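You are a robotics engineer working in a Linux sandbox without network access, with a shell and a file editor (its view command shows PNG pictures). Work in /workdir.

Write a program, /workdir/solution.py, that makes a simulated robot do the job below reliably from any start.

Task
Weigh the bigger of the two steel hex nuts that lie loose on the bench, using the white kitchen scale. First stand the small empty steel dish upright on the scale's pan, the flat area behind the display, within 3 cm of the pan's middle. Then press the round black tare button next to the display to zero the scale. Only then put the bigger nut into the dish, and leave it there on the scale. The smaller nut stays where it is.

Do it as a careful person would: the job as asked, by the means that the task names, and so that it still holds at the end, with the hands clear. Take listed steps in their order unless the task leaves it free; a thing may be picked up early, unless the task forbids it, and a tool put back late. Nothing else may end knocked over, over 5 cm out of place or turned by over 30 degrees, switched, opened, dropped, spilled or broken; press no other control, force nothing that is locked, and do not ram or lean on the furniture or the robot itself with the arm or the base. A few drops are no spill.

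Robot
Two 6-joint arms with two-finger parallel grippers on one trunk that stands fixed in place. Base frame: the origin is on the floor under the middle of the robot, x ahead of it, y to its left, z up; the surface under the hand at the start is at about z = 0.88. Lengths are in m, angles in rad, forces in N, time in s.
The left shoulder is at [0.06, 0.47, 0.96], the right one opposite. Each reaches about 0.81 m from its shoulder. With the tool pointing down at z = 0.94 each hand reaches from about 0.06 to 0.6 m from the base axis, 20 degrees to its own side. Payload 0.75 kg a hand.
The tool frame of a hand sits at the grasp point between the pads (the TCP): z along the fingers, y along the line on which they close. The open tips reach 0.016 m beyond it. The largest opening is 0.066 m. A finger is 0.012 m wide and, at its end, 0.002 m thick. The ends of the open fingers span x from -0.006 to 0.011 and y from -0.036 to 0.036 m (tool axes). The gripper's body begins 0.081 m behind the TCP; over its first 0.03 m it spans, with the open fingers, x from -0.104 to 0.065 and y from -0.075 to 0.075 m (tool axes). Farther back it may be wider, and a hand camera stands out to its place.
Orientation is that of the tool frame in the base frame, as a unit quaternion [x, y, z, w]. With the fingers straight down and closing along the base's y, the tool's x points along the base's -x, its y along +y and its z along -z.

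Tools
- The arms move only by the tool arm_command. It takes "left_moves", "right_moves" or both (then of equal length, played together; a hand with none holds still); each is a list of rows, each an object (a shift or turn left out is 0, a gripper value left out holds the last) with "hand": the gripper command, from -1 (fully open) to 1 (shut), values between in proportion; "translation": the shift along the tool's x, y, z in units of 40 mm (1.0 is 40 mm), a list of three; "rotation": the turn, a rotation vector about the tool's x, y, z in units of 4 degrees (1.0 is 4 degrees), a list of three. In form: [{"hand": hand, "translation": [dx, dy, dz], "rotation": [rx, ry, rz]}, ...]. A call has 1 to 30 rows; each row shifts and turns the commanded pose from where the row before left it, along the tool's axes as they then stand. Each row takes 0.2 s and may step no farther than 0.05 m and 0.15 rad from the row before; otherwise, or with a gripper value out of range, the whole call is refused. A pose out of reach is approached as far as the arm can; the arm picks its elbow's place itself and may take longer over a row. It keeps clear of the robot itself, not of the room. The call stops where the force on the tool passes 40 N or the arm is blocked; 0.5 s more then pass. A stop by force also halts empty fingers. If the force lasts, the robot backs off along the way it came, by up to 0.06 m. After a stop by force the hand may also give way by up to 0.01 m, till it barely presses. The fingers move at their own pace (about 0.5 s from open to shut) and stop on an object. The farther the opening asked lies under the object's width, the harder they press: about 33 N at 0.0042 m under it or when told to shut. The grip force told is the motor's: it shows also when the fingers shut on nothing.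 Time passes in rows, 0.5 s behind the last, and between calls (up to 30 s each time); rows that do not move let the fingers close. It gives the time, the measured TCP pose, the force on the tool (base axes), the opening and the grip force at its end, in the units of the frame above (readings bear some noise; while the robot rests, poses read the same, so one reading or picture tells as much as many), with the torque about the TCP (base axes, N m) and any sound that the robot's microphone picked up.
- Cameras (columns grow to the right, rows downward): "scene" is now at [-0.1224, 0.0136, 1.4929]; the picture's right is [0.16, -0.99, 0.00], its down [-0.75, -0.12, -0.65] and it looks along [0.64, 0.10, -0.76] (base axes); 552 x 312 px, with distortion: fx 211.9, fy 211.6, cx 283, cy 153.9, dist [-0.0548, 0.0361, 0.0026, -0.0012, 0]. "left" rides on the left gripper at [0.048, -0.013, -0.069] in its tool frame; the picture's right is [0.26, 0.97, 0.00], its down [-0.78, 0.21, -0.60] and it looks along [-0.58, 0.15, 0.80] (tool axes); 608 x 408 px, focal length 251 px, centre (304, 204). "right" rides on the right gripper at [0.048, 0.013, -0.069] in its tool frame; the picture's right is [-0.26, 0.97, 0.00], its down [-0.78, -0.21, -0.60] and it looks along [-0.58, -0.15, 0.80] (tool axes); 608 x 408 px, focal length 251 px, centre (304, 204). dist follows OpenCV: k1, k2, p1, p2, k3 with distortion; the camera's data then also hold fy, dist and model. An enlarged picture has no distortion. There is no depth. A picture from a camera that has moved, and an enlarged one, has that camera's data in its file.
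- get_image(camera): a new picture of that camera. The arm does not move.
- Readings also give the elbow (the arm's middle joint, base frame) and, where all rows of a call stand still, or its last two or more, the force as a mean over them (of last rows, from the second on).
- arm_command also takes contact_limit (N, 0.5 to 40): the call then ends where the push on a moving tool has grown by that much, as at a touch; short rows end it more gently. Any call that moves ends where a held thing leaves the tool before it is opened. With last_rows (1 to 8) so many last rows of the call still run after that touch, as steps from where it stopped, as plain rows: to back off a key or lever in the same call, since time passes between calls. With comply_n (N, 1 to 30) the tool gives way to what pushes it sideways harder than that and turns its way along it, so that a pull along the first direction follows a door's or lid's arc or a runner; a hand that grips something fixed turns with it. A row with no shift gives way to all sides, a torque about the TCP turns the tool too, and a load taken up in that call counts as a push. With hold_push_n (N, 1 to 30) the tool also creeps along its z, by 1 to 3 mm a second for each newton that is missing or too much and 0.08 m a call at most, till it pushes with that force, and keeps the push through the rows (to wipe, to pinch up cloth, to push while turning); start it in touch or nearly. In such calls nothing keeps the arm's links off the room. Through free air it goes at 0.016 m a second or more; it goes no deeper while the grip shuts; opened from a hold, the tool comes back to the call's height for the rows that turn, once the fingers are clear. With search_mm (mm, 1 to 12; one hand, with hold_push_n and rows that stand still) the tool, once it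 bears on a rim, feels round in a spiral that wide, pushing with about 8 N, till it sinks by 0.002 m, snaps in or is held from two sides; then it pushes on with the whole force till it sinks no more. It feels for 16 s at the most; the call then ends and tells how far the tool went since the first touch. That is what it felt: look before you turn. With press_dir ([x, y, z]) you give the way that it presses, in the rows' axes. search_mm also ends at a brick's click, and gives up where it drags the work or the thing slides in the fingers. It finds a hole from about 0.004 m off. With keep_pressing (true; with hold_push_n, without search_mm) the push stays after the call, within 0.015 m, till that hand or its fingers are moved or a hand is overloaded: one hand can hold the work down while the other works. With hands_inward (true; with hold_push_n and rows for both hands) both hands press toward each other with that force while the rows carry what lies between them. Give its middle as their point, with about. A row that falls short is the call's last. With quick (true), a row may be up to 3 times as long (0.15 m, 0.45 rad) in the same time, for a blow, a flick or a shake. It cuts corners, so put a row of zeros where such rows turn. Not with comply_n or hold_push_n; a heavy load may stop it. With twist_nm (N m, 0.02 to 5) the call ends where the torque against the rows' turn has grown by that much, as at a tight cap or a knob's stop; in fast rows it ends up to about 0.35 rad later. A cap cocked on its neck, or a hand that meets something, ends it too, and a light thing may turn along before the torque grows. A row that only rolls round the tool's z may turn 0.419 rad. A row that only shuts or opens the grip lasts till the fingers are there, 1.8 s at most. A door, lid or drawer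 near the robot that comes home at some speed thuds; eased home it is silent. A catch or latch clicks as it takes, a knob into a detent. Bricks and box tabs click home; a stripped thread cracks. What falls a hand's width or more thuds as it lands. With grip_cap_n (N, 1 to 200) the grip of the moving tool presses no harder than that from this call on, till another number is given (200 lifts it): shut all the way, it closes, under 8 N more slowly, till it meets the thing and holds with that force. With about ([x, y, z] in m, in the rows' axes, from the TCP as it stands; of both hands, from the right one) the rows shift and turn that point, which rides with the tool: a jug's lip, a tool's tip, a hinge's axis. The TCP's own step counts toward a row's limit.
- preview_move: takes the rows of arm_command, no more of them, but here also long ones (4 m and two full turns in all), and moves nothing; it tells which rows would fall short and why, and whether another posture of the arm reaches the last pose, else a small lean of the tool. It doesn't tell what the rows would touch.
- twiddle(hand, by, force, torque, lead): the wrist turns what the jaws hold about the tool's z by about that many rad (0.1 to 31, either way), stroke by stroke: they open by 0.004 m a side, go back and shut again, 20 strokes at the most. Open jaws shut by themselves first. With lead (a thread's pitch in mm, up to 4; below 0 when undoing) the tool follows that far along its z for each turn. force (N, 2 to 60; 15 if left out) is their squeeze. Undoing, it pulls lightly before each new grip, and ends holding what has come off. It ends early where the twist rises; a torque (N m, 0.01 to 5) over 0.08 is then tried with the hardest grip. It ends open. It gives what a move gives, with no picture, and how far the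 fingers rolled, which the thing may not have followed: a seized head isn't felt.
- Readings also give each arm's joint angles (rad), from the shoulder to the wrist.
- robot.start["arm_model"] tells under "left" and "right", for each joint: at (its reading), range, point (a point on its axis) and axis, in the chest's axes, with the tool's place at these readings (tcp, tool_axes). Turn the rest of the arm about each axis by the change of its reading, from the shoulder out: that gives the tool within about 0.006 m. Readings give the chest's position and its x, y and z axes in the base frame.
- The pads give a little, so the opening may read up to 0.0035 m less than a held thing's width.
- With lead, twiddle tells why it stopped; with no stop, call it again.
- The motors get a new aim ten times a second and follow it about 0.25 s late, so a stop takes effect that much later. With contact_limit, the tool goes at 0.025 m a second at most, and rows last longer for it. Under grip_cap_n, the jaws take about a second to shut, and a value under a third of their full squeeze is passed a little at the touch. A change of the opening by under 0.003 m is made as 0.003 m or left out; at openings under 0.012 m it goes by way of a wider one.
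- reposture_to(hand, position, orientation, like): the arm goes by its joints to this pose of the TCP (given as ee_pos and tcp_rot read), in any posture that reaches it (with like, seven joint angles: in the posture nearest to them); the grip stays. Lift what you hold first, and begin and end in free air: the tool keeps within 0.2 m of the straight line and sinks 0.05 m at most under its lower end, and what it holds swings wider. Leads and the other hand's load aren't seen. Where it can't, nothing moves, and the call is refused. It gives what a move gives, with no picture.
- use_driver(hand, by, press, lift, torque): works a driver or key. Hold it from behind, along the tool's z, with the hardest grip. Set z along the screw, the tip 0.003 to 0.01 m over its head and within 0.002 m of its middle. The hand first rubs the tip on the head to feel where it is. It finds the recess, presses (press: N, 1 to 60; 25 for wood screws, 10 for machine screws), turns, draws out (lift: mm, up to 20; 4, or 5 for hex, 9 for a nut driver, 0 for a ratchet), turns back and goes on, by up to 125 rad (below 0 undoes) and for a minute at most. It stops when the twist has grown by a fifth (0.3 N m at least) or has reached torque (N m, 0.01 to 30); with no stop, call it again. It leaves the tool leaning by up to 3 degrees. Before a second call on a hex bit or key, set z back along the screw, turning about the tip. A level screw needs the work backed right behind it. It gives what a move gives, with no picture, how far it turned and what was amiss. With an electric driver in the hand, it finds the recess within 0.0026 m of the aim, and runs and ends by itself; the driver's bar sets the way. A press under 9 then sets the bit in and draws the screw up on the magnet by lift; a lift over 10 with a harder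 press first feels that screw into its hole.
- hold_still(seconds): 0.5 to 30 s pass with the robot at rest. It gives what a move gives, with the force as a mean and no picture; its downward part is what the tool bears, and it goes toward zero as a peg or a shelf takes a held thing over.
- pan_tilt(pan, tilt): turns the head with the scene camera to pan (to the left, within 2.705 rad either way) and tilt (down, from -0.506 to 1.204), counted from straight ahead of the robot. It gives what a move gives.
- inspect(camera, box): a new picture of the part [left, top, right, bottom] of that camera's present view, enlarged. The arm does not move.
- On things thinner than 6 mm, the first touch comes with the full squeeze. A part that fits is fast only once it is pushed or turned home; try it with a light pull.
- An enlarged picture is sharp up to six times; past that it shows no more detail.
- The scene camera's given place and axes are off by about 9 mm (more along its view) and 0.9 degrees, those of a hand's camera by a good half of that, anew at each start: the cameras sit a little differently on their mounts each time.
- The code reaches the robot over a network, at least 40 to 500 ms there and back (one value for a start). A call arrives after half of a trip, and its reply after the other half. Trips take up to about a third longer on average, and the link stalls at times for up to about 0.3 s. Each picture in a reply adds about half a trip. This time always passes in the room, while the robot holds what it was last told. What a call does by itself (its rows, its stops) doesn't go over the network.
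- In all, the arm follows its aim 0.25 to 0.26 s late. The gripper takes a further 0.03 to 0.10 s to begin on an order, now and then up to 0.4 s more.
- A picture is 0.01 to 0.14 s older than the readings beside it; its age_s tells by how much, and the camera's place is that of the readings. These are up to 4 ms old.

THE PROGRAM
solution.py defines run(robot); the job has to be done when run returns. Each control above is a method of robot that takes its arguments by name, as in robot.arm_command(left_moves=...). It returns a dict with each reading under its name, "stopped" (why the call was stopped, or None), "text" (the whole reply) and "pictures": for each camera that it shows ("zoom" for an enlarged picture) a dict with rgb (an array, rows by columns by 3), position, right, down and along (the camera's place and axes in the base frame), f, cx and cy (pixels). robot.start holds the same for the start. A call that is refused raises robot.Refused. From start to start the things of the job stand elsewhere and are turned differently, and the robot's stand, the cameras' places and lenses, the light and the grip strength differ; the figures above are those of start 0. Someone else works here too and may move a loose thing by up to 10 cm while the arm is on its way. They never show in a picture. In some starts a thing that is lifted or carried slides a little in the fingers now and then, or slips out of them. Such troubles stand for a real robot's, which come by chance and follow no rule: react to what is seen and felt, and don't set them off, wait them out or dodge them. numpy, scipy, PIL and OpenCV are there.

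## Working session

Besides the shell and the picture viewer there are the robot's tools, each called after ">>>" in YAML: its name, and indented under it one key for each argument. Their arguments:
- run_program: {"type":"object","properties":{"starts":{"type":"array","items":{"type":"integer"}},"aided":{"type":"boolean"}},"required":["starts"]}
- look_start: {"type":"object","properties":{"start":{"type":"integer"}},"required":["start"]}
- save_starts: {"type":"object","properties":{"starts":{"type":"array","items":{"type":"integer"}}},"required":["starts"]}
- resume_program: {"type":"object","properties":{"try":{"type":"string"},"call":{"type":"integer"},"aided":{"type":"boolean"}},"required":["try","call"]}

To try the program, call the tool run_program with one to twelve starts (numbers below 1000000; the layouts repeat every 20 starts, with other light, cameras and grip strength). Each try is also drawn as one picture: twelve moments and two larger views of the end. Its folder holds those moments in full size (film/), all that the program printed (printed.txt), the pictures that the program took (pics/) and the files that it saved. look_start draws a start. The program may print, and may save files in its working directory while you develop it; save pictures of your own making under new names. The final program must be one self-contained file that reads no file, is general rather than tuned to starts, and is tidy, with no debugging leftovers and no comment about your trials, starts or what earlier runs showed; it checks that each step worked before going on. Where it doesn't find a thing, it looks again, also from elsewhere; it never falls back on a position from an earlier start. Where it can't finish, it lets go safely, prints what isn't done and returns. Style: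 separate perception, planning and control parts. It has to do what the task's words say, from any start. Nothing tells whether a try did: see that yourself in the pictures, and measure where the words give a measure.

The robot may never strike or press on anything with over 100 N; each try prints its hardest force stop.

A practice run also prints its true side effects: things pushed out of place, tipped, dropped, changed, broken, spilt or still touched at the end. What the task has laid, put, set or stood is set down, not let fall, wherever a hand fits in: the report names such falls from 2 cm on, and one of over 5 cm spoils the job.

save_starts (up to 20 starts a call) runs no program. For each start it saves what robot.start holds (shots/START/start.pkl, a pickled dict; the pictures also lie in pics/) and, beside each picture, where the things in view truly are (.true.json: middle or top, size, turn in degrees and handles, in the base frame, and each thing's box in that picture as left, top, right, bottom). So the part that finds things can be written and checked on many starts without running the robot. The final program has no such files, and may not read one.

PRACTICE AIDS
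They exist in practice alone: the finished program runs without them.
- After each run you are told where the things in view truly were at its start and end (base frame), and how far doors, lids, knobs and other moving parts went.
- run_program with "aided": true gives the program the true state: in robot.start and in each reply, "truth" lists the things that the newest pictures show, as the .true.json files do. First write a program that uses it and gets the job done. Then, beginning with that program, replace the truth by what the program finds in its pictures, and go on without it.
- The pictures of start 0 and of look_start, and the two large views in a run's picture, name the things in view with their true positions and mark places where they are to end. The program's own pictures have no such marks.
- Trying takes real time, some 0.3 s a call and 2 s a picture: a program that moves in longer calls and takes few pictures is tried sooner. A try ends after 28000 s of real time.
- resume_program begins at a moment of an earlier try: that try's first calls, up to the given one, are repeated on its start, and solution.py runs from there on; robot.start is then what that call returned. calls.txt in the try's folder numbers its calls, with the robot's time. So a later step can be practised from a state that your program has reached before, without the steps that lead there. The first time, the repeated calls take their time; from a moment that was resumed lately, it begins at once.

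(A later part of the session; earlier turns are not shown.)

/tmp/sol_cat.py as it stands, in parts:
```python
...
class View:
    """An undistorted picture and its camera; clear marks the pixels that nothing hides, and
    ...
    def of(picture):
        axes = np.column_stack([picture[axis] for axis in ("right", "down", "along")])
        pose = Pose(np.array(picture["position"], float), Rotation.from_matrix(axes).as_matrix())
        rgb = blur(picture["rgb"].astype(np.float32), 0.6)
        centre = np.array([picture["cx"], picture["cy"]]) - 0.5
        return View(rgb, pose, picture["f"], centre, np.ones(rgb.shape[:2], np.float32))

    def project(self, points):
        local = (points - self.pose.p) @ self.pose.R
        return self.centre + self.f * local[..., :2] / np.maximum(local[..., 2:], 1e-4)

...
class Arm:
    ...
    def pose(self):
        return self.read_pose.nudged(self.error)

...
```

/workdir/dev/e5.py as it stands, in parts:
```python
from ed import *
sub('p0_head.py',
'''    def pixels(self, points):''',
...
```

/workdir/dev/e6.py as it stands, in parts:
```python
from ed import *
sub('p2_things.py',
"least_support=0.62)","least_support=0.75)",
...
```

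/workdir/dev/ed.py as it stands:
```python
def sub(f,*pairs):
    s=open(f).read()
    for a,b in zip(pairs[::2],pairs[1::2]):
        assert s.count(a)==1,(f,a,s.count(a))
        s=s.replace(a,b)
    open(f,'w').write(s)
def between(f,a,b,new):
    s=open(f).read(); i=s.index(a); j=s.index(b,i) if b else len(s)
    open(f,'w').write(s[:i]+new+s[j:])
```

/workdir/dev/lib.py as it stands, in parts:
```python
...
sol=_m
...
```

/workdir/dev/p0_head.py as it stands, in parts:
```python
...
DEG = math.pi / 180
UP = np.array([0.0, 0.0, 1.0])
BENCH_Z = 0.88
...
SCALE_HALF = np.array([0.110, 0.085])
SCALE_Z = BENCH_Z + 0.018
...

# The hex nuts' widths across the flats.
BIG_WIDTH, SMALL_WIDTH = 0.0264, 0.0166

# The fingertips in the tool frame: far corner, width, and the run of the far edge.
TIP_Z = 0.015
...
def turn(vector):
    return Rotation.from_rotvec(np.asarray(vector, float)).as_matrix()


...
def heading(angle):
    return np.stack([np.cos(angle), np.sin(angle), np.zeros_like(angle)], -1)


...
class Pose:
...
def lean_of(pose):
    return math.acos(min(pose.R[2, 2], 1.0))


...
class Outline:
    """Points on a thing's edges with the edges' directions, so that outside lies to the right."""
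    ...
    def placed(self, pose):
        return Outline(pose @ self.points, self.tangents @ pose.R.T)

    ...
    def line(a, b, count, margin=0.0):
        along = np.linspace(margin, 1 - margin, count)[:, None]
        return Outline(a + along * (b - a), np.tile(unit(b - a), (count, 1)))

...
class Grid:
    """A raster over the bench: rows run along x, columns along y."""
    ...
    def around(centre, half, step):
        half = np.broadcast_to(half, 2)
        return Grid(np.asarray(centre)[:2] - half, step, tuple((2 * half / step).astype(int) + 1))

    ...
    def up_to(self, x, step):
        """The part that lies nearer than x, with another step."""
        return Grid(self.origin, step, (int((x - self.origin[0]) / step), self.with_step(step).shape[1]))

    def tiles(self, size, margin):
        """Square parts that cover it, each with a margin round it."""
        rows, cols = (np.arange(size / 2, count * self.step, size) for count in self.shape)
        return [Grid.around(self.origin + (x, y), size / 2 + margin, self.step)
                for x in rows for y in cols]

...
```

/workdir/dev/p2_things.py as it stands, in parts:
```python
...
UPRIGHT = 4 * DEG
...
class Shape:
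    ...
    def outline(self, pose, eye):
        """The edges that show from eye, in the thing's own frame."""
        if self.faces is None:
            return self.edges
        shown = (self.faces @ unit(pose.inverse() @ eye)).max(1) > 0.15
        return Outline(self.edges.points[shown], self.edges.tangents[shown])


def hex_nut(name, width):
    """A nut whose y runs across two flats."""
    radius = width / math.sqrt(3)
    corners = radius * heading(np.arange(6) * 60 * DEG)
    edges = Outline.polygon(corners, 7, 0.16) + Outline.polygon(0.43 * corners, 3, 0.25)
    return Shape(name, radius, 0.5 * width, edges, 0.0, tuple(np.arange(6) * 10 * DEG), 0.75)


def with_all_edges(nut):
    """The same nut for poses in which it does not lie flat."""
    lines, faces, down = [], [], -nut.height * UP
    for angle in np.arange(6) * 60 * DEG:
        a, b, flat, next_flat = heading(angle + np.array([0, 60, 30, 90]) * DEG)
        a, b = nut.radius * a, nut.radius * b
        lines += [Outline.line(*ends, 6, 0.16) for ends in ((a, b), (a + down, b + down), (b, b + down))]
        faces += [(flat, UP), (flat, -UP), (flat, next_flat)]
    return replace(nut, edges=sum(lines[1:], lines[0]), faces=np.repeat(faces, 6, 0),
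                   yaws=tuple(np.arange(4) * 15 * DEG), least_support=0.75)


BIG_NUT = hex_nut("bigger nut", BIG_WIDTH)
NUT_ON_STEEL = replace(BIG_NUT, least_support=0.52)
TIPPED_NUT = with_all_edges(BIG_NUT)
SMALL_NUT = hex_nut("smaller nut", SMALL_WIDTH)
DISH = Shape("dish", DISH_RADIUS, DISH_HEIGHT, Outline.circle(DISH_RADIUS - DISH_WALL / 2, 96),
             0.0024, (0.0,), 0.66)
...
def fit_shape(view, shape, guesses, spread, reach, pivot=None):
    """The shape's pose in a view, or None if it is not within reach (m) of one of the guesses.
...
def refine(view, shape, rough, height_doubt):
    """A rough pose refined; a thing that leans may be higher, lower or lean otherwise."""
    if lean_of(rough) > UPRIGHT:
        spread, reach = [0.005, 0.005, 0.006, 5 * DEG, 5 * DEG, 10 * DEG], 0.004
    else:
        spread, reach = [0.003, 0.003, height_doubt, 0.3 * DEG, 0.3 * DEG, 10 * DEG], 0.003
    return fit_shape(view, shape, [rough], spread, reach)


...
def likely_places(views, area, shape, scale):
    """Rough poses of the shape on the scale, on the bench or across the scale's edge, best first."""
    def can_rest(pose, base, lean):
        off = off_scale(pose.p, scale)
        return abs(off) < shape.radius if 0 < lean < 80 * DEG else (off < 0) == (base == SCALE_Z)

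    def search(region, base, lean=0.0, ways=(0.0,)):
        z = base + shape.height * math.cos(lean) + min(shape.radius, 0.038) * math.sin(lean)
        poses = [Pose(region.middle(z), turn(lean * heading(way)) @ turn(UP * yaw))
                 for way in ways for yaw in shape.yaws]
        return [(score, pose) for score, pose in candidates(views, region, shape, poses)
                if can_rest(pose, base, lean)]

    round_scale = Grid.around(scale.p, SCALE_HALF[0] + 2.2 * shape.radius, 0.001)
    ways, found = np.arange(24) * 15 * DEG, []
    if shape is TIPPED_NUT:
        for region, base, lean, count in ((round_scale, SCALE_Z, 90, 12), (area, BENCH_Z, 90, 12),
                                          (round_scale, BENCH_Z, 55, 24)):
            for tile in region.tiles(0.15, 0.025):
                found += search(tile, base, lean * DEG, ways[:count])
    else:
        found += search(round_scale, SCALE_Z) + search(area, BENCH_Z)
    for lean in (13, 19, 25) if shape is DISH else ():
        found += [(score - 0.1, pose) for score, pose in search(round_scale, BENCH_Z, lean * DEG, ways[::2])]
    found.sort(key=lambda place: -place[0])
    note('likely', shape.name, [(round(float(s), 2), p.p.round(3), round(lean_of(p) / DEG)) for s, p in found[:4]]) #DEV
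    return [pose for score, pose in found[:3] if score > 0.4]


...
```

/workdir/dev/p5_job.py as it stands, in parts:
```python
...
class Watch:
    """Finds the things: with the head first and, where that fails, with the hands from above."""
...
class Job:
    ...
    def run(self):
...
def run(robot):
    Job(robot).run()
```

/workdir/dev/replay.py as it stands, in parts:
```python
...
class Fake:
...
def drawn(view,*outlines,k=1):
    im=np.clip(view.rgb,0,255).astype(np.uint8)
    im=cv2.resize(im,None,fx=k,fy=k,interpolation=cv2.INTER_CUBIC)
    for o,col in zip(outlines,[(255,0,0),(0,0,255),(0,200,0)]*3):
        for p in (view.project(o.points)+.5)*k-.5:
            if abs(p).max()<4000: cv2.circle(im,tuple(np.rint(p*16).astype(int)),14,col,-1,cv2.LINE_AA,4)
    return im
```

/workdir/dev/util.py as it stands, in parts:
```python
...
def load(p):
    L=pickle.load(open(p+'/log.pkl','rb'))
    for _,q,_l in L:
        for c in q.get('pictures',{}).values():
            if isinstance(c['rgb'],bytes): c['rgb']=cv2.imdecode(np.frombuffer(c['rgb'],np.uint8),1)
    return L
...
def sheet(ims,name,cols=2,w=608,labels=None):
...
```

>>> run_program:
  starts: [4,7,17,18]
  aided: true

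```text
start 4: the program ran to its end; ended at 253 s after 154 calls; force stops 0; side effects: none; picture: runs/019_start4/film.png
truly, at the start (base frame, m): grit dish middle [0.422, -0.095, 0.898], turned 168.0 degrees; kitchen scale pan top [0.408, 0.11, 0.898], turned -90.0 degrees; kitchen scale tare button middle [0.304, 0.055, 0.899], slid to -0.0 (shut 0.0, open 0.002); m-sixteen hex nut middle [0.367, 0.34, 0.886], turned -62.0 degrees; kitchen scale middle [0.39, 0.11, 0.889], turned -90.0 degrees; m-ten hex nut middle [0.41, 0.36, 0.884], turned -90.0 degrees; right wire nail middle [0.56, 0.205, 0.926], slid to 0.0 (shut 0.0, open 0.016); left wire nail middle [0.56, 0.275, 0.926], slid to 0.0 (shut 0.0, open 0.016); nailed rail middle [0.56, 0.24, 0.897], turned -90.0 degrees; right wood screw middle [0.56, 0.37, 0.925], slid to -0.0 (shut 0.0, open 0.018); plywood feeder base middle [0.57, -0.16, 0.886], turned -87.0 degrees; beech peg middle [0.64, 0.24, 0.926], slid to 0.0 (shut 0.0, open 0.014); mesh vent frame middle [0.595, 0.04, 0.889], turned -92.0 degrees; pegged joint middle [0.64, 0.24, 0.9], turned -90.0 degrees; screwed cleat middle [0.56, 0.41, 0.897], turned -90.0 degrees; beech makers plaque middle [0.56, -0.32, 0.887], turned -93.0 degrees
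truly, at the end (base frame, m): grit dish middle [0.412, 0.1, 0.916], turned 150.0 degrees; kitchen scale pan top [0.408, 0.11, 0.898], turned -90.0 degrees; kitchen scale tare button middle [0.304, 0.055, 0.899], slid to -0.0 (shut 0.0, open 0.002); m-sixteen hex nut middle [0.417, 0.094, 0.908], turned 136.0 degrees; m-ten hex nut middle [0.41, 0.36, 0.884], turned -90.0 degrees; screwed cleat middle [0.56, 0.41, 0.897], turned -90.0 degrees; right wire nail middle [0.56, 0.205, 0.926], slid to 0.0 (shut 0.0, open 0.016); rough ramp board middle [0.38, -0.57, 0.889], turned 0.0 degrees; beech makers plaque middle [0.56, -0.32, 0.887], turned -93.0 degrees; nailed rail middle [0.56, 0.24, 0.897], turned -90.0 degrees; kitchen scale middle [0.39, 0.11, 0.889], turned -90.0 degrees; beech peg middle [0.64, 0.24, 0.926], slid to 0.0 (shut 0.0, open 0.014); old batten middle [0.635, 0.41, 0.897], turned -90.0 degrees; plywood feeder base middle [0.57, -0.16, 0.886], turned -87.0 degrees; oak sample middle [0.61, -0.49, 0.892], turned 0.0 degrees; pegged joint middle [0.64, 0.24, 0.9], turned -90.0 degrees
truly, parts that move: kitchen scale tare button slides from 0 (shut) to 2 (open) mm: -0 at the start, -0 to 2 on the way, -0 at the end; right wire nail slides from 0 (shut) to 16 (open) mm: 0 at the start, 0 to 0 on the way, 0 at the end; left wire nail slides from 0 (shut) to 16 (open) mm: 0 at the start, 0 to 0 on the way, 0 at the end; right wood screw slides from 0 (shut) to 18 (open) mm: -0 at the start, -0 to -0 on the way, -0 at the end; beech peg slides from 0 (shut) to 14 (open) mm: 0 at the start, 0 to 0 on the way, 0 at the end; left wood screw slides from 0 (shut) to 18 (open) mm: -0 at the start, -0 to -0 on the way, -0 at the end; glue gun switch turns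 from 0 (shut) to 60 (open) degrees: -0 at the start, -0 to -0 on the way, -0 at the end; staple gun lever turns from 0 (shut) to 20 (open) degrees: -0 at the start, -0 to -0 on the way, -0 at the end
Looking again: the dish is no longer where it was.
nut [-0.022  0.231 -0.005] 0
  let go at [-0.015  0.031  0.06 ]
nut [-0.051  0.066  0.014] 0
  let go at [-0.001  0.043  0.061]
nut [-0.036  0.14  -0.005] 0
  let go at [0.009 0.039 0.06 ]
nut [-0.022  0.129 -0.005] 0
  let go at [0.01  0.045 0.06 ]
nut [0.006 0.057 0.013] 0
Done: the bigger nut lies in the dish on the tared scale.

start 7: the program ran to its end; ended at 718 s after 307 calls; force stops 0; side effects: none; picture: runs/019_start7/film.png
truly, at the start (base frame, m): grit dish middle [0.327, -0.235, 0.898], turned -136.0 degrees; kitchen scale pan top [0.408, 0.06, 0.898], turned -90.0 degrees; kitchen scale tare button middle [0.304, 0.005, 0.899], slid to -0.0 (shut 0.0, open 0.002); m-sixteen hex nut middle [0.352, 0.213, 0.886], turned 176.0 degrees; kitchen scale middle [0.39, 0.06, 0.889], turned -90.0 degrees; right wire nail middle [0.56, 0.155, 0.926], slid to 0.0 (shut 0.0, open 0.016); m-ten hex nut middle [0.41, 0.31, 0.884], turned -90.0 degrees; nailed rail middle [0.56, 0.19, 0.897], turned -90.0 degrees; plywood feeder base middle [0.57, -0.21, 0.886], turned -87.0 degrees; mesh vent frame middle [0.595, -0.01, 0.889], turned -92.0 degrees; beech makers plaque middle [0.56, -0.37, 0.887], turned -93.0 degrees; beech peg middle [0.64, 0.19, 0.926], slid to 0.0 (shut 0.0, open 0.014); pegged joint middle [0.64, 0.19, 0.9], turned -90.0 degrees
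truly, at the end (base frame, m): grit dish middle [0.408, 0.06, 0.916], turned -149.0 degrees; kitchen scale pan top [0.408, 0.06, 0.898], turned -90.0 degrees; kitchen scale tare button middle [0.304, 0.005, 0.899], slid to -0.0 (shut 0.0, open 0.002); m-sixteen hex nut middle [0.419, 0.159, 0.895], turned -69.0 degrees; m-ten hex nut middle [0.41, 0.31, 0.884], turned -90.0 degrees; right wood screw middle [0.56, 0.32, 0.925], slid to -0.0 (shut 0.0, open 0.018); screwed cleat middle [0.56, 0.36, 0.897], turned -90.0 degrees; left wire nail middle [0.56, 0.225, 0.926], slid to 0.0 (shut 0.0, open 0.016); beech makers plaque middle [0.56, -0.37, 0.887], turned -93.0 degrees; nailed rail middle [0.56, 0.19, 0.897], turned -90.0 degrees; plywood feeder base middle [0.57, -0.21, 0.886], turned -87.0 degrees; rough ramp board middle [0.38, -0.62, 0.889], turned 0.0 degrees; kitchen scale middle [0.39, 0.06, 0.889], turned -90.0 degrees; old batten middle [0.635, 0.36, 0.897], turned -90.0 degrees; beech peg middle [0.64, 0.19, 0.926], slid to 0.0 (shut 0.0, open 0.014); rough spare door middle [0.585, 0.56, 0.886], turned -88.0 degrees
truly, parts that move: kitchen scale tare button slides from 0 (shut) to 2 (open) mm: -0 at the start, -0 to 2 on the way, -0 at the end; right wire nail slides from 0 (shut) to 16 (open) mm: 0 at the start, 0 to 0 on the way, 0 at the end; beech peg slides from 0 (shut) to 14 (open) mm: 0 at the start, 0 to 0 on the way, 0 at the end; right wood screw slides from 0 (shut) to 18 (open) mm: -0 at the start, -0 to -0 on the way, -0 at the end; left wood screw slides from 0 (shut) to 18 (open) mm: -0 at the start, -0 to -0 on the way, -0 at the end; left wire nail slides from 0 (shut) to 16 (open) mm: 0 at the start, 0 to 0 on the way, 0 at the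 end; top right bench drawer slides from 0 (shut) to 421 (open) mm: 0 at the start, 0 to 0 on the way, 0 at the end; glue gun switch turns from 0 (shut) to 60 (open) degrees: -0 at the start, -0 to -0 on the way, -0 at the end
nut [-0.037  0.153 -0.005] 0
  let go at [0.019 0.051 0.06 ]
nut [0.023 0.074 0.013] 0
  let go at [0.014 0.05  0.062]
nut [0.011 0.065 0.013] 0
  let go at [0.037 0.05  0.061]
nut [0.036 0.068 0.013] 0
  let go at [0.016 0.047 0.06 ]
Looking again: the bigger nut is not to be seen.
Looking again: the bigger nut is not to be seen.
Looking again: the bigger nut is not to be seen.
Looking again: the bigger nut is not to be seen.
Looking again: the bigger nut is not to be seen.
Looking again: the bigger nut is not to be seen.
Looking again: the bigger nut is not to be seen.
Looking again: the bigger nut is not to be seen.
Not done: nut in the dish

start 17: the program ran to its end; ended at 161 s after 132 calls; force stops 0; side effects: none; picture: runs/019_start17/film.png
truly, at the start (base frame, m): grit dish middle [0.301, -0.168, 0.898], turned -177.0 degrees; kitchen scale pan top [0.408, 0.11, 0.898], turned -90.0 degrees; kitchen scale tare button middle [0.304, 0.055, 0.899], slid to -0.0 (shut 0.0, open 0.002); m-sixteen hex nut middle [0.464, 0.395, 0.886], turned 108.0 degrees; kitchen scale middle [0.39, 0.11, 0.889], turned -90.0 degrees; right wire nail middle [0.56, 0.205, 0.926], slid to 0.0 (shut 0.0, open 0.016); m-ten hex nut middle [0.41, 0.36, 0.884], turned -90.0 degrees; left wire nail middle [0.56, 0.275, 0.926], slid to 0.0 (shut 0.0, open 0.016); nailed rail middle [0.56, 0.24, 0.897], turned -90.0 degrees; mesh vent frame middle [0.595, 0.04, 0.889], turned -92.0 degrees; beech peg middle [0.64, 0.24, 0.926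], slid to 0.0 (shut 0.0, open 0.014); plywood feeder base middle [0.57, -0.16, 0.886], turned -87.0 degrees; pegged joint middle [0.64, 0.24, 0.9], turned -90.0 degrees; screwed cleat middle [0.56, 0.41, 0.897], turned -90.0 degrees; beech makers plaque middle [0.56, -0.32, 0.887], turned -93.0 degrees
truly, at the end (base frame, m): grit dish middle [0.408, 0.108, 0.916], turned -132.0 degrees; kitchen scale pan top [0.408, 0.11, 0.898], turned -90.0 degrees; kitchen scale tare button middle [0.304, 0.055, 0.899], slid to -0.0 (shut 0.0, open 0.002); m-sixteen hex nut middle [0.406, 0.108, 0.908], turned -59.0 degrees; m-ten hex nut middle [0.41, 0.36, 0.884], turned -90.0 degrees; screwed cleat middle [0.56, 0.41, 0.897], turned -90.0 degrees; beech makers plaque middle [0.56, -0.32, 0.887], turned -93.0 degrees; rough ramp board middle [0.38, -0.57, 0.889], turned 0.0 degrees; nailed rail middle [0.56, 0.24, 0.897], turned -90.0 degrees; kitchen scale middle [0.39, 0.11, 0.889], turned -90.0 degrees; plywood feeder base middle [0.57, -0.16, 0.886], turned -87.0 degrees; old batten middle [0.635, 0.41, 0.897], turned -90.0 degrees; pegged joint middle [0.64, 0.24, 0.9], turned -90.0 degrees; oak sample middle [0.61, -0.49, 0.892], turned 0.0 degrees; ash sample middle [0.61, -0.57, 0.892], turned 0.0 degrees
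truly, parts that move: kitchen scale tare button slides from 0 (shut) to 2 (open) mm: -0 at the start, -0 to 2 on the way, -0 at the end; right wire nail slides from 0 (shut) to 16 (open) mm: 0 at the start, 0 to 0 on the way, 0 at the end; left wire nail slides from 0 (shut) to 16 (open) mm: 0 at the start, 0 to 0 on the way, 0 at the end; beech peg slides from 0 (shut) to 14 (open) mm: 0 at the start, 0 to 0 on the way, 0 at the end; right wood screw slides from 0 (shut) to 18 (open) mm: -0 at the start, -0 to -0 on the way, -0 at the end; left wood screw slides from 0 (shut) to 18 (open) mm: -0 at the start, -0 to -0 on the way, -0 at the end; top right bench drawer slides from 0 (shut) to 421 (open) mm: 0 at the start, 0 to 0 on the way, 0 at the end; middle right bench drawer slides from 0 (shut) to 421 (open) mm: 0 at the start, 0 to 0 on the way, 0 at the end
nut [ 0.074  0.286 -0.005] 0
  let go at [0.01  0.045 0.061]
nut [0.01  0.08  0.013] 0
  let go at [-0.016  0.033  0.06 ]
nut [-0.032  0.062  0.013] 0
Looking again: the bigger nut is no longer where it was.
nut [-0.032  0.062  0.013] 0
  let go at [-0.008  0.034  0.063]
nut [-0.044  0.08   0.013] 0
Done: the bigger nut lies in the dish on the tared scale.

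start 18: the program ran to its end; ended at 764 s after 317 calls; force stops 0; side effects: none; picture: runs/019_start18/film.png
truly, at the start (base frame, m): grit dish middle [0.314, -0.214, 0.898], turned 59.0 degrees; kitchen scale pan top [0.408, 0.06, 0.898], turned -90.0 degrees; kitchen scale tare button middle [0.304, 0.005, 0.899], slid to -0.0 (shut 0.0, open 0.002); m-sixteen hex nut middle [0.326, 0.335, 0.886], turned 142.0 degrees; kitchen scale middle [0.39, 0.06, 0.889], turned -90.0 degrees; m-ten hex nut middle [0.41, 0.31, 0.884], turned -90.0 degrees; right wire nail middle [0.56, 0.155, 0.926], slid to 0.0 (shut 0.0, open 0.016); nailed rail middle [0.56, 0.19, 0.897], turned -90.0 degrees; plywood feeder base middle [0.57, -0.21, 0.886], turned -87.0 degrees; right wood screw middle [0.56, 0.32, 0.925], slid to -0.0 (shut 0.0, open 0.018); mesh vent frame middle [0.595, -0.01, 0.889], turned -92.0 degrees; beech peg middle [0.64, 0.19, 0.926], slid to 0.0 (shut 0.0, open 0.014); beech makers plaque middle [0.56, -0.37, 0.887], turned -93.0 degrees; screwed cleat middle [0.56, 0.36, 0.897], turned -90.0 degrees; pegged joint middle [0.64, 0.19, 0.9], turned -90.0 degrees
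truly, at the end (base frame, m): grit dish middle [0.407, 0.061, 0.916], turned 61.0 degrees; kitchen scale pan top [0.408, 0.06, 0.898], turned -90.0 degrees; m-sixteen hex nut middle [0.385, 0.158, 0.895], turned -135.0 degrees; m-ten hex nut middle [0.41, 0.31, 0.884], turned -90.0 degrees; right wood screw middle [0.56, 0.32, 0.925], slid to -0.0 (shut 0.0, open 0.018); screwed cleat middle [0.56, 0.36, 0.897], turned -90.0 degrees; left wire nail middle [0.56, 0.225, 0.926], slid to 0.0 (shut 0.0, open 0.016); beech makers plaque middle [0.56, -0.37, 0.887], turned -93.0 degrees; right wire nail middle [0.56, 0.155, 0.926], slid to 0.0 (shut 0.0, open 0.016); nailed rail middle [0.56, 0.19, 0.897], turned -90.0 degrees; plywood feeder base middle [0.57, -0.21, 0.886], turned -87.0 degrees; rough ramp board middle [0.38, -0.62, 0.889], turned 0.0 degrees; kitchen scale middle [0.39, 0.06, 0.889], turned -90.0 degrees; old batten middle [0.635, 0.36, 0.897], turned -90.0 degrees; beech peg middle [0.64, 0.19, 0.926], slid to 0.0 (shut 0.0, open 0.014); rough spare door middle [0.585, 0.56, 0.886], turned -88.0 degrees
truly, parts that move: kitchen scale tare button slides from 0 (shut) to 2 (open) mm: -0 at the start, -0 to 2 on the way, -0 at the end; right wire nail slides from 0 (shut) to 16 (open) mm: 0 at the start, 0 to 0 on the way, 0 at the end; right wood screw slides from 0 (shut) to 18 (open) mm: -0 at the start, -0 to -0 on the way, -0 at the end; beech peg slides from 0 (shut) to 14 (open) mm: 0 at the start, 0 to 0 on the way, 0 at the end; left wood screw slides from 0 (shut) to 18 (open) mm: -0 at the start, -0 to -0 on the way, -0 at the end; left wire nail slides from 0 (shut) to 16 (open) mm: 0 at the start, 0 to 0 on the way, 0 at the end; top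 right bench drawer slides from 0 (shut) to 421 (open) mm: 0 at the start, 0 to 0 on the way, 0 at the end; glue gun switch turns from 0 (shut) to 60 (open) degrees: -0 at the start, -0 to -0 on the way, -0 at the end
nut [-0.063  0.276 -0.005] 0
  let go at [0.006 0.047 0.06 ]
Looking again: the bigger nut is not to be seen.
Looking again: the bigger nut is not to be seen.
Looking again: the bigger nut is not to be seen.
Looking again: the bigger nut is not to be seen.
Looking again: the bigger nut is not to be seen.
Looking again: the bigger nut is not to be seen.
Looking again: the bigger nut is not to be seen.
Looking again: the bigger nut is not to be seen.
Looking again: the bigger nut is not to be seen.
Not done: nut in the dish
```

```bash
cd /workdir/dev && python - <<'E'
from util import *
import re
ims=[];lab=[]
for r in ('019_start7','019_start18'):
    L=load('../runs/'+r)
    N=open(f'../runs/{r}/notes.txt').read().split('\n')
    i=next(k for k,l in enumerate(N) if 'not to be seen' in l)
    j=max(k for k in range(i) if 'fit_scale' in N[k])
    n0=int(re.match(r'\[(\d+)',N[j])[1])
    for l in N[j:i]:
        if 'likely big' in l or (m:=re.search(r'fit bigger nut [\d.]+ ([\d.]+)',l)) and float(m[1])>.45: print(l[:210])
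    hs=[n for n in range(n0,n0+25) if L[n][1]['call']=='get_image']
    for n in (n0,hs[0]): ims.append(list(L[n][1]['pictures'].values())[0]['rgb']); lab.append(f'{r} {n}')
sheet(ims,'a',2,608,lab)
E
```

```text
[115 156s] likely bigger nut [(0.49, array([0.412, 0.16 , 0.893]), 0), (0.4, array([0.409, 0.307, 0.893]), 0), (0.38, array([0.304, 0.074, 0.911]), 0), (0.36, array([0.304, 0.047, 0.911]), 0)]
[117 156s] likely bigger nut [(0.61, array([0.421, 0.158, 0.9  ]), 55), (0.57, array([ 0.568, -0.069,  0.895]), 90), (0.55, array([0.425, 0.159, 0.895]), 90), (0.53, array([ 0.567, -0.079,  0.895]), 90)]
[122 168s] likely bigger nut [(0.39, array([0.598, 0.031, 0.893]), 0), (0.36, array([0.566, 0.031, 0.893]), 0), (0.32, array([0.398, 0.043, 0.911]), 0), (0.32, array([0.406, 0.088, 0.911]), 0)]
[122 168s] likely bigger nut [(0.46, array([0.545, 0.301, 0.895]), 90), (0.45, array([0.547, 0.244, 0.895]), 90), (0.45, array([0.404, 0.163, 0.895]), 90), (0.44, array([0.548, 0.26 , 0.895]), 90)]
[122 168s] fit bigger nut 1.0 0.56 [ 0.3  0.  -0.6] [ 4.3 -3.6  8. ]
[124 177s] likely bigger nut [(0.43, array([0.413, 0.312, 0.893]), 0), (0.31, array([0.395, 0.157, 0.893]), 0), (0.3, array([0.402, 0.049, 0.911]), 0), (0.29, array([0.408, 0.055, 0.911]), 0)]
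[124 177s] likely bigger nut [(0.49, array([0.392, 0.158, 0.9  ]), 55), (0.45, array([0.544, 0.292, 0.895]), 90), (0.42, array([0.6  , 0.245, 0.895]), 90), (0.41, array([0.545, 0.128, 0.895]), 90)]
[124 177s] fit bigger nut 1.0 0.47 [ 0.3 -0.6  1. ] [ 1.3  1.8 -3.5]
[126 186s] likely bigger nut [(0.37, array([0.411, 0.17 , 0.893]), 0), (0.36, array([ 0.524, -0.067,  0.893]), 0), (0.35, array([0.448, 0.071, 0.911]), 0)]
[126 186s] likely bigger nut [(0.53, array([0.423, 0.165, 0.895]), 90), (0.49, array([0.446, 0.151, 0.9  ]), 55), (0.49, array([0.198, 0.04 , 0.895]), 90), (0.48, array([0.558, 0.276, 0.895]), 90)]
[129 199s] likely bigger nut [(0.38, array([0.308, 0.041, 0.911]), 0), (0.34, array([0.303, 0.005, 0.911]), 0), (0.33, array([0.309, 0.07 , 0.911]), 0)]
[129 199s] likely bigger nut [(0.6, array([0.257, 0.163, 0.895]), 90), (0.57, array([0.313, 0.069, 0.913]), 90), (0.52, array([0.259, 0.127, 0.895]), 90), (0.51, array([ 0.299, -0.003,  0.913]), 90)]
[129 199s] fit bigger nut 1.0 0.63 [-0.1 -0.9 -0.4] [ 3.2 -0.4 -2.6]
[131 208s] likely bigger nut [(0.29, array([ 0.53 , -0.175,  0.893]), 0), (0.28, array([ 0.535, -0.258,  0.893]), 0), (0.28, array([ 0.534, -0.206,  0.893]), 0)]
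[131 208s] likely bigger nut [(0.49, array([ 0.548, -0.326,  0.895]), 90), (0.43, array([ 0.559, -0.326,  0.895]), 90), (0.36, array([ 0.575, -0.327,  0.895]), 90), (0.33, array([ 0.515, -0.185,  0.895]), 90)]
[133 216s] likely bigger nut [(0.48, array([0.601, 0.026, 0.893]), 0), (0.46, array([ 0.609, -0.04 ,  0.893]), 0), (0.45, array([ 0.532, -0.219,  0.893]), 0), (0.38, array([0.496, 0.024, 0.911]), 0)]
[133 216s] likely bigger nut [(0.46, array([ 0.598, -0.078,  0.895]), 90), (0.44, array([ 0.196, -0.297,  0.895]), 90), (0.44, array([ 0.197, -0.322,  0.895]), 90), (0.44, array([0.578, 0.039, 0.895]), 90)]
[133 216s] fit bigger nut 1.0 0.55 [ 1.2 -0.5 -0.5] [-1.6  4.7 -3.1]
[133 216s] fit bigger nut 1.0 0.59 [ 0.2  1.  -1.7] [2.8 4.8 4.3]
[101 129s] likely bigger nut [(0.48, array([0.367, 0.153, 0.893]), 0), (0.42, array([0.396, 0.302, 0.893]), 0), (0.38, array([0.289, 0.05 , 0.911]), 0)]
[102 129s] fit bigger nut 1.0 0.48 [0.9 0.5 0.1] [ 0.  0. -4.]
[104 129s] likely bigger nut [(0.57, array([ 0.553, -0.066,  0.895]), 90), (0.54, array([ 0.552, -0.096,  0.895]), 90), (0.54, array([0.382, 0.158, 0.895]), 90), (0.53, array([ 0.546, -0.025,  0.895]), 90)]
[105 129s] fit bigger nut 1.0 0.55 [1.2 0.4 0.4] [-2.4  0.6  6.9]
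[106 129s] fit bigger nut 1.0 0.69 [1.5 0.2 0.2] [1.6 0.7 1.3]
[107 129s] fit bigger nut 1.0 0.55 [-0.2 -0.5  0. ] [ 4.4 -3.  -3.7]
[109 142s] likely bigger nut [(0.37, array([0.379, 0.153, 0.893]), 0), (0.37, array([0.611, 0.041, 0.893]), 0), (0.32, array([0.417, 0.061, 0.911]), 0)]
[109 142s] likely bigger nut [(0.43, array([0.559, 0.287, 0.895]), 90), (0.43, array([0.535, 0.248, 0.895]), 90), (0.42, array([0.532, 0.294, 0.895]), 90), (0.42, array([0.386, 0.14 , 0.9  ]), 55)]
[109 142s] fit bigger nut 1.0 0.55 [ 0.6 -0.7 -0.9] [ 5.3 -2.3  5.6]
[111 151s] likely bigger nut [(0.57, array([0.38 , 0.154, 0.893]), 0), (0.39, array([0.399, 0.303, 0.893]), 0), (0.33, array([0.624, 0.235, 0.893]), 0), (0.29, array([0.383, 0.048, 0.911]), 0)]
[111 151s] fit bigger nut 1.0 0.48 [ 0.4  0.4 -0.1] [-0.  -0.  -1.7]
[111 151s] likely bigger nut [(0.47, array([0.536, 0.269, 0.895]), 90), (0.45, array([0.531, 0.258, 0.895]), 90), (0.45, array([0.53 , 0.285, 0.895]), 90), (0.43, array([0.387, 0.15 , 0.895]), 90)]
[113 160s] likely bigger nut [(0.48, array([ 0.606, -0.019,  0.893]), 0), (0.41, array([0.393, 0.302, 0.893]), 0), (0.39, array([0.609, 0.027, 0.893]), 0), (0.34, array([0.483, 0.091, 0.911]), 0)]
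[113 160s] likely bigger nut [(0.57, array([0.423, 0.143, 0.9  ]), 55), (0.56, array([0.432, 0.144, 0.9  ]), 55), (0.49, array([0.546, 0.269, 0.895]), 90), (0.47, array([0.492, 0.097, 0.913]), 90)]
[116 172s] likely bigger nut [(0.41, array([0.295, 0.036, 0.911]), 0), (0.39, array([ 0.294, -0.006,  0.911]), 0), (0.37, array([0.294, 0.047, 0.911]), 0)]
[116 172s] likely bigger nut [(0.57, array([0.3  , 0.064, 0.913]), 90), (0.51, array([0.3  , 0.036, 0.913]), 90), (0.48, array([0.534, 0.245, 0.895]), 90), (0.46, array([0.288, 0.063, 0.913]), 90)]
[116 172s] fit bigger nut 1.0 0.65 [-5.2 -1.4 -1.1] [-0.5  4.9  9.3]
[118 182s] likely bigger nut [(0.27, array([ 0.53 , -0.54 ,  0.893]), 0), (0.26, array([ 0.609, -0.195,  0.893]), 0), (0.25, array([ 0.532, -0.514,  0.893]), 0)]
[118 182s] likely bigger nut [(0.47, array([ 0.535, -0.332,  0.895]), 90), (0.43, array([ 0.55 , -0.334,  0.895]), 90), (0.41, array([ 0.547, -0.513,  0.895]), 90), (0.35, array([ 0.534, -0.531,  0.895]), 90)]
[120 191s] likely bigger nut [(0.39, array([ 0.516, -0.326,  0.893]), 0), (0.35, array([ 0.187, -0.333,  0.893]), 0), (0.35, array([ 0.511, -0.176,  0.893]), 0), (0.24, array([ 0.485, -0.003,  0.911]), 0)]
[120 191s] likely bigger nut [(0.47, array([ 0.204, -0.073,  0.895]), 90), (0.46, array([ 0.201, -0.089,  0.895]), 90), (0.46, array([ 0.177, -0.297,  0.895]), 90), (0.45, array([ 0.189, -0.3  ,  0.895]), 90)]
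[120 191s] fit bigger nut 1.0 0.62 [ 1.7 -3.9 -1.2] [-1.6  2.5  4.7]
```

View /workdir/dev/a.png

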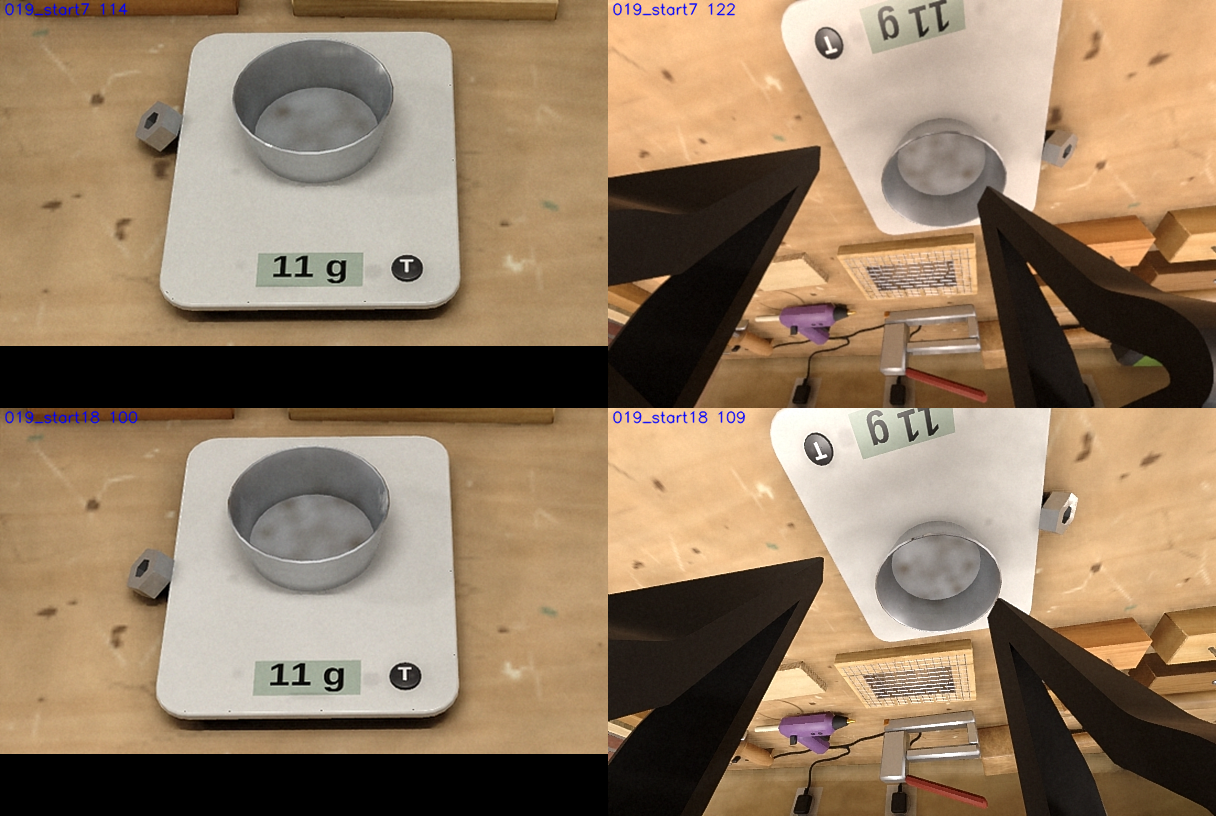

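```bash
cd /workdir/dev && cat > e7.py <<'E'
from ed import *
between('p2_things.py','def with_all_edges','BIG_NUT = hex_nut','''def with_all_edges(nut):
    """The same nut for poses in which it does not lie flat."""
    lines, faces, down = [], [], -nut.height * UP
    for angle in np.arange(6) * 60 * DEG:
        a, b, flat, next_flat = heading(angle + np.array([0, 60, 30, 90]) * DEG)
        a, b = nut.radius * a, nut.radius * b
        for start, end, count, meeting in (
                (a, b, 6, (flat, UP)), (a + down, b + down, 6, (flat, -UP)),
                (b, b + down, 6, (flat, next_flat)), (HOLE * a, HOLE * b, 3, (UP, UP)),
                (HOLE * a + down, HOLE * b + down, 3, (-UP, -UP))):
            lines.append(Outline.line(start, end, count, 0.2))
            faces += [meeting] * count
    return replace(nut, edges=sum(lines[1:], lines[0]), faces=np.array(faces),
                   yaws=tuple(np.arange(4) * 15 * DEG), least_support=0.72)


''')
sub('p2_things.py',"0.43 * corners","HOLE * corners",
"""        for region, base, lean, count in ((round_scale, SCALE_Z, 90, 12), (area, BENCH_Z, 90, 12),
                                          (round_scale, BENCH_Z, 55, 24)):
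""","""        bench = area.up_to(scale.p[0] + SCALE_HALF[0] + 0.03, 0.001)
        for region, base, lean, count in ((round_scale, SCALE_Z, 90, 12), (bench, BENCH_Z, 90, 12),
                                          (round_scale, BENCH_Z, 38, 24), (round_scale, BENCH_Z, 55, 24)):
""",
'''    if lean_of(rough) > UPRIGHT:
        spread, reach = [0.005, 0.005, 0.006, 5 * DEG, 5 * DEG, 10 * DEG], 0.004
    else:
        spread, reach = [0.003, 0.003, height_doubt, 0.3 * DEG, 0.3 * DEG, 10 * DEG], 0.003
    return fit_shape(view, shape, [rough], spread, reach)
''','''    if lean_of(rough) < UPRIGHT:
        spread = [0.003, 0.003, height_doubt, 0.3 * DEG, 0.3 * DEG, 10 * DEG]
        return fit_shape(view, shape, [rough], spread, 0.003)
    tilts = np.moveaxis(np.mgrid[-1:2, -1:2, -1:2], 0, -1).reshape(-1, 3) * 8 * DEG
    guesses = [rough @ Pose(np.zeros(3), turn(tilt)) for tilt in sorted(tilts, key=np.linalg.norm)]
    return fit_shape(view, shape, guesses, [0.004] * 3 + [5 * DEG, 5 * DEG, 10 * DEG], 0.003)
''')
sub('p0_head.py',"BIG_WIDTH, SMALL_WIDTH = 0.0264, 0.0166\n","BIG_WIDTH, SMALL_WIDTH = 0.0264, 0.0166\nHOLE = 0.43\n",
"# The hex nuts' widths across the flats.","# The hex nuts' widths across the flats, and the hole's share of that.",
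"rows, cols = (np.arange(size / 2, count * self.step, size) for count in self.shape)\n        return [Grid.around(self.origin + (x, y), size / 2 + margin, self.step)\n                for x in rows for y in cols]",
"extent = np.multiply(self.shape, self.step)\n        counts = np.ceil(extent / size).astype(int)\n        part = extent / counts\n        return [Grid.around(self.origin + part * np.add(cell, 0.5), part / 2 + margin, self.step)\n                for cell in np.ndindex(*counts)]",
'"""Square parts that cover it, each with a margin round it."""','"""Parts of about that size that cover it, each with a margin round it."""')
E
python e7.py && cat > t31.py <<'E'
from replay import *
import time,sys
ims=[]
for r,n1 in (('019_start7',114),('019_start18',100),('017_start2',41),('017_start14',74),('017_start19',73),('018_start2',117),('018_start2',143),('018_start14',95),('018_start14',119),('018_start15',129),('018_start15',153),('016_start14',69)):
    L=load('../runs/'+r)
    job=Job(Fake(L,12)); 
    try: job.run()
    except End: pass
    mount=job.watch.head.mount; scale=job.watch.scale
    def vw(n):
        v=View.of(L[n][1]['pictures']['zoom']); return replace(v,pose=v.pose@mount)
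    while L[n1-4][1]['call']=='inspect': n1-=1
    views=[vw(n1),vw(n1-3),vw(n1-2),vw(n1-1)]
    out=[]
    sol.note=lambda *a,draw=None: out.append(a)
    t=time.time(); P=likely_places(views,Watch.AREA,TIPPED_NUT,scale); print(r,n1,'t %.1f'%(time.time()-t),[(a,tuple(b.tolist()[:2]),c) for a,b,c in out[0][2]])
    for p in P:
        out.clear()
        q=refine(views[0],replace(TIPPED_NUT,least_support=.3),p,0.001)
        if q:
            print('  ->',out[-1][3],(q@np.array([0,0,-.0066])).round(4),round(lean_of(q)/DEG))
            c=views[0].project(q.p).astype(int)
            if p is P[0]: ims.append(drawn(views[0],TIPPED_NUT.outline(q,views[0].pose.p).placed(q),k=3)[max(0,3*c[1]-120):3*c[1]+120,max(0,3*c[0]-120):3*c[0]+120])
sheet(ims,'a',4,260)
E
python t31.py
```

```text
019_start7 114 t 7.6 [(0.54, (0.399, 0.145), 90), (0.53, (0.296, 0.06), 90), (0.51, (0.309, 0.06), 90), (0.51, (0.414, 0.157), 38)]
  -> 0.74 [0.3986 0.1527 0.8964] 102
  -> 0.7 [0.2958 0.0655 0.9129] 89
  -> 0.55 [0.3107 0.0673 0.9148] 94
019_start18 100 t 7.8 [(0.52, (0.278, -0.006), 90), (0.5, (0.28, 0.055), 90), (0.5, (0.286, 0.066), 55), (0.49, (0.297, 0.055), 90)]
  -> 0.55 [0.2777 0.001  0.9126] 91
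  -> 0.58 [0.2783 0.0613 0.9128] 92
  -> 0.79 [0.2802 0.0651 0.8956] 55
017_start2 41 t 7.7 [(0.73, (0.393, 0.149), 90), (0.58, (0.394, 0.15), 90), (0.5, (0.233, 0.071), 55), (0.5, (0.233, 0.065), 55)]
  -> 0.93 [0.393  0.1566 0.8963] 91
  -> 0.93 [0.3935 0.1568 0.8957] 92
  -> 0.8 [0.2267 0.0698 0.896 ] 59
017_start14 74 t 7.7 [(0.58, (0.386, 0.163), 90), (0.55, (0.386, 0.163), 90), (0.52, (0.28, 0.077), 55), (0.52, (0.28, 0.057), 55)]
  -> 0.88 [0.3858 0.1703 0.8954] 91
  -> 0.88 [0.3856 0.1702 0.8956] 91
  -> 0.77 [0.274  0.0768 0.8957] 56
017_start19 73 t 7.5 [(0.69, (0.426, 0.167), 90), (0.53, (0.412, 0.164), 90), (0.51, (0.396, 0.157), 90), (0.5, (0.38, 0.153), 90)]
  -> 0.92 [0.4254 0.1743 0.8958] 92
  -> 0.52 [0.4105 0.1699 0.8958] 96
  -> 0.57 [0.3938 0.1641 0.8955] 90
018_start2 116 t 7.2 [(0.67, (0.305, 0.148), 90), (0.51, (0.233, 0.048), 55), (0.51, (0.233, 0.044), 55), (0.5, (0.313, 0.148), 90)]
  -> 0.83 [0.307  0.1553 0.897 ] 91
  -> 0.69 [0.2268 0.0476 0.8963] 59
  -> 0.72 [0.2268 0.0445 0.8965] 59
018_start2 142 t 7.3 [(0.6, (0.356, 0.046), 90), (0.6, (0.342, 0.038), 90), (0.55, (0.36, 0.043), 90), (0.51, (0.233, 0.048), 55)]
  -> 0.86 [0.3531 0.0516 0.9134] 90
  -> 0.67 [0.3413 0.0439 0.9124] 80
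  -> 0.83 [0.3564 0.0498 0.9115] 80
018_start14 94 t 7.5 [(0.68, (0.343, 0.15), 90), (0.61, (0.36, 0.154), 90), (0.53, (0.28, 0.079), 55), (0.5, (0.326, 0.148), 90)]
  -> 0.88 [0.3422 0.1564 0.9133] 92
  -> 0.9 [0.3577 0.1619 0.8943] 92
  -> 0.77 [0.2733 0.0798 0.8963] 55
018_start14 118 t 7.8 [(0.57, (0.41, 0.062), 90), (0.56, (0.404, 0.062), 90), (0.53, (0.28, 0.078), 55), (0.53, (0.28, 0.057), 55)]
  -> 0.9 [0.407  0.0667 0.9127] 85
  -> 0.88 [0.4022 0.0669 0.9159] 91
  -> 0.77 [0.2733 0.08   0.8963] 55
018_start15 128 t 8.3 [(0.78, (0.442, 0.109), 90), (0.73, (0.44, 0.109), 90), (0.64, (0.437, 0.108), 55), (0.63, (0.454, 0.108), 55)]
  -> 0.98 [0.4416 0.1153 0.8941] 91
  -> 0.98 [0.4402 0.115  0.8951] 91
  -> 0.62 [0.431  0.1095 0.8959] 55
018_start15 152 t 8.0 [(0.66, (0.475, 0.0), 90), (0.57, (0.477, 0.0), 90), (0.57, (0.427, 0.092), 90), (0.56, (0.445, 0.095), 90)]
  -> 0.82 [0.4706 0.0046 0.9137] 90
  -> 0.82 [0.4717 0.0047 0.9127] 90
  -> 0.81 [0.4282 0.099  0.9149] 99
016_start14 68 t 7.8 [(0.53, (0.28, 0.057), 55), (0.53, (0.389, 0.061), 90), (0.52, (0.28, 0.078), 55), (0.48, (0.414, 0.071), 90)]
  -> 0.77 [0.2737 0.0562 0.8962] 57
  -> 0.57 [0.3886 0.0664 0.9131] 90
  -> 0.77 [0.2737 0.0778 0.8962] 55
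```

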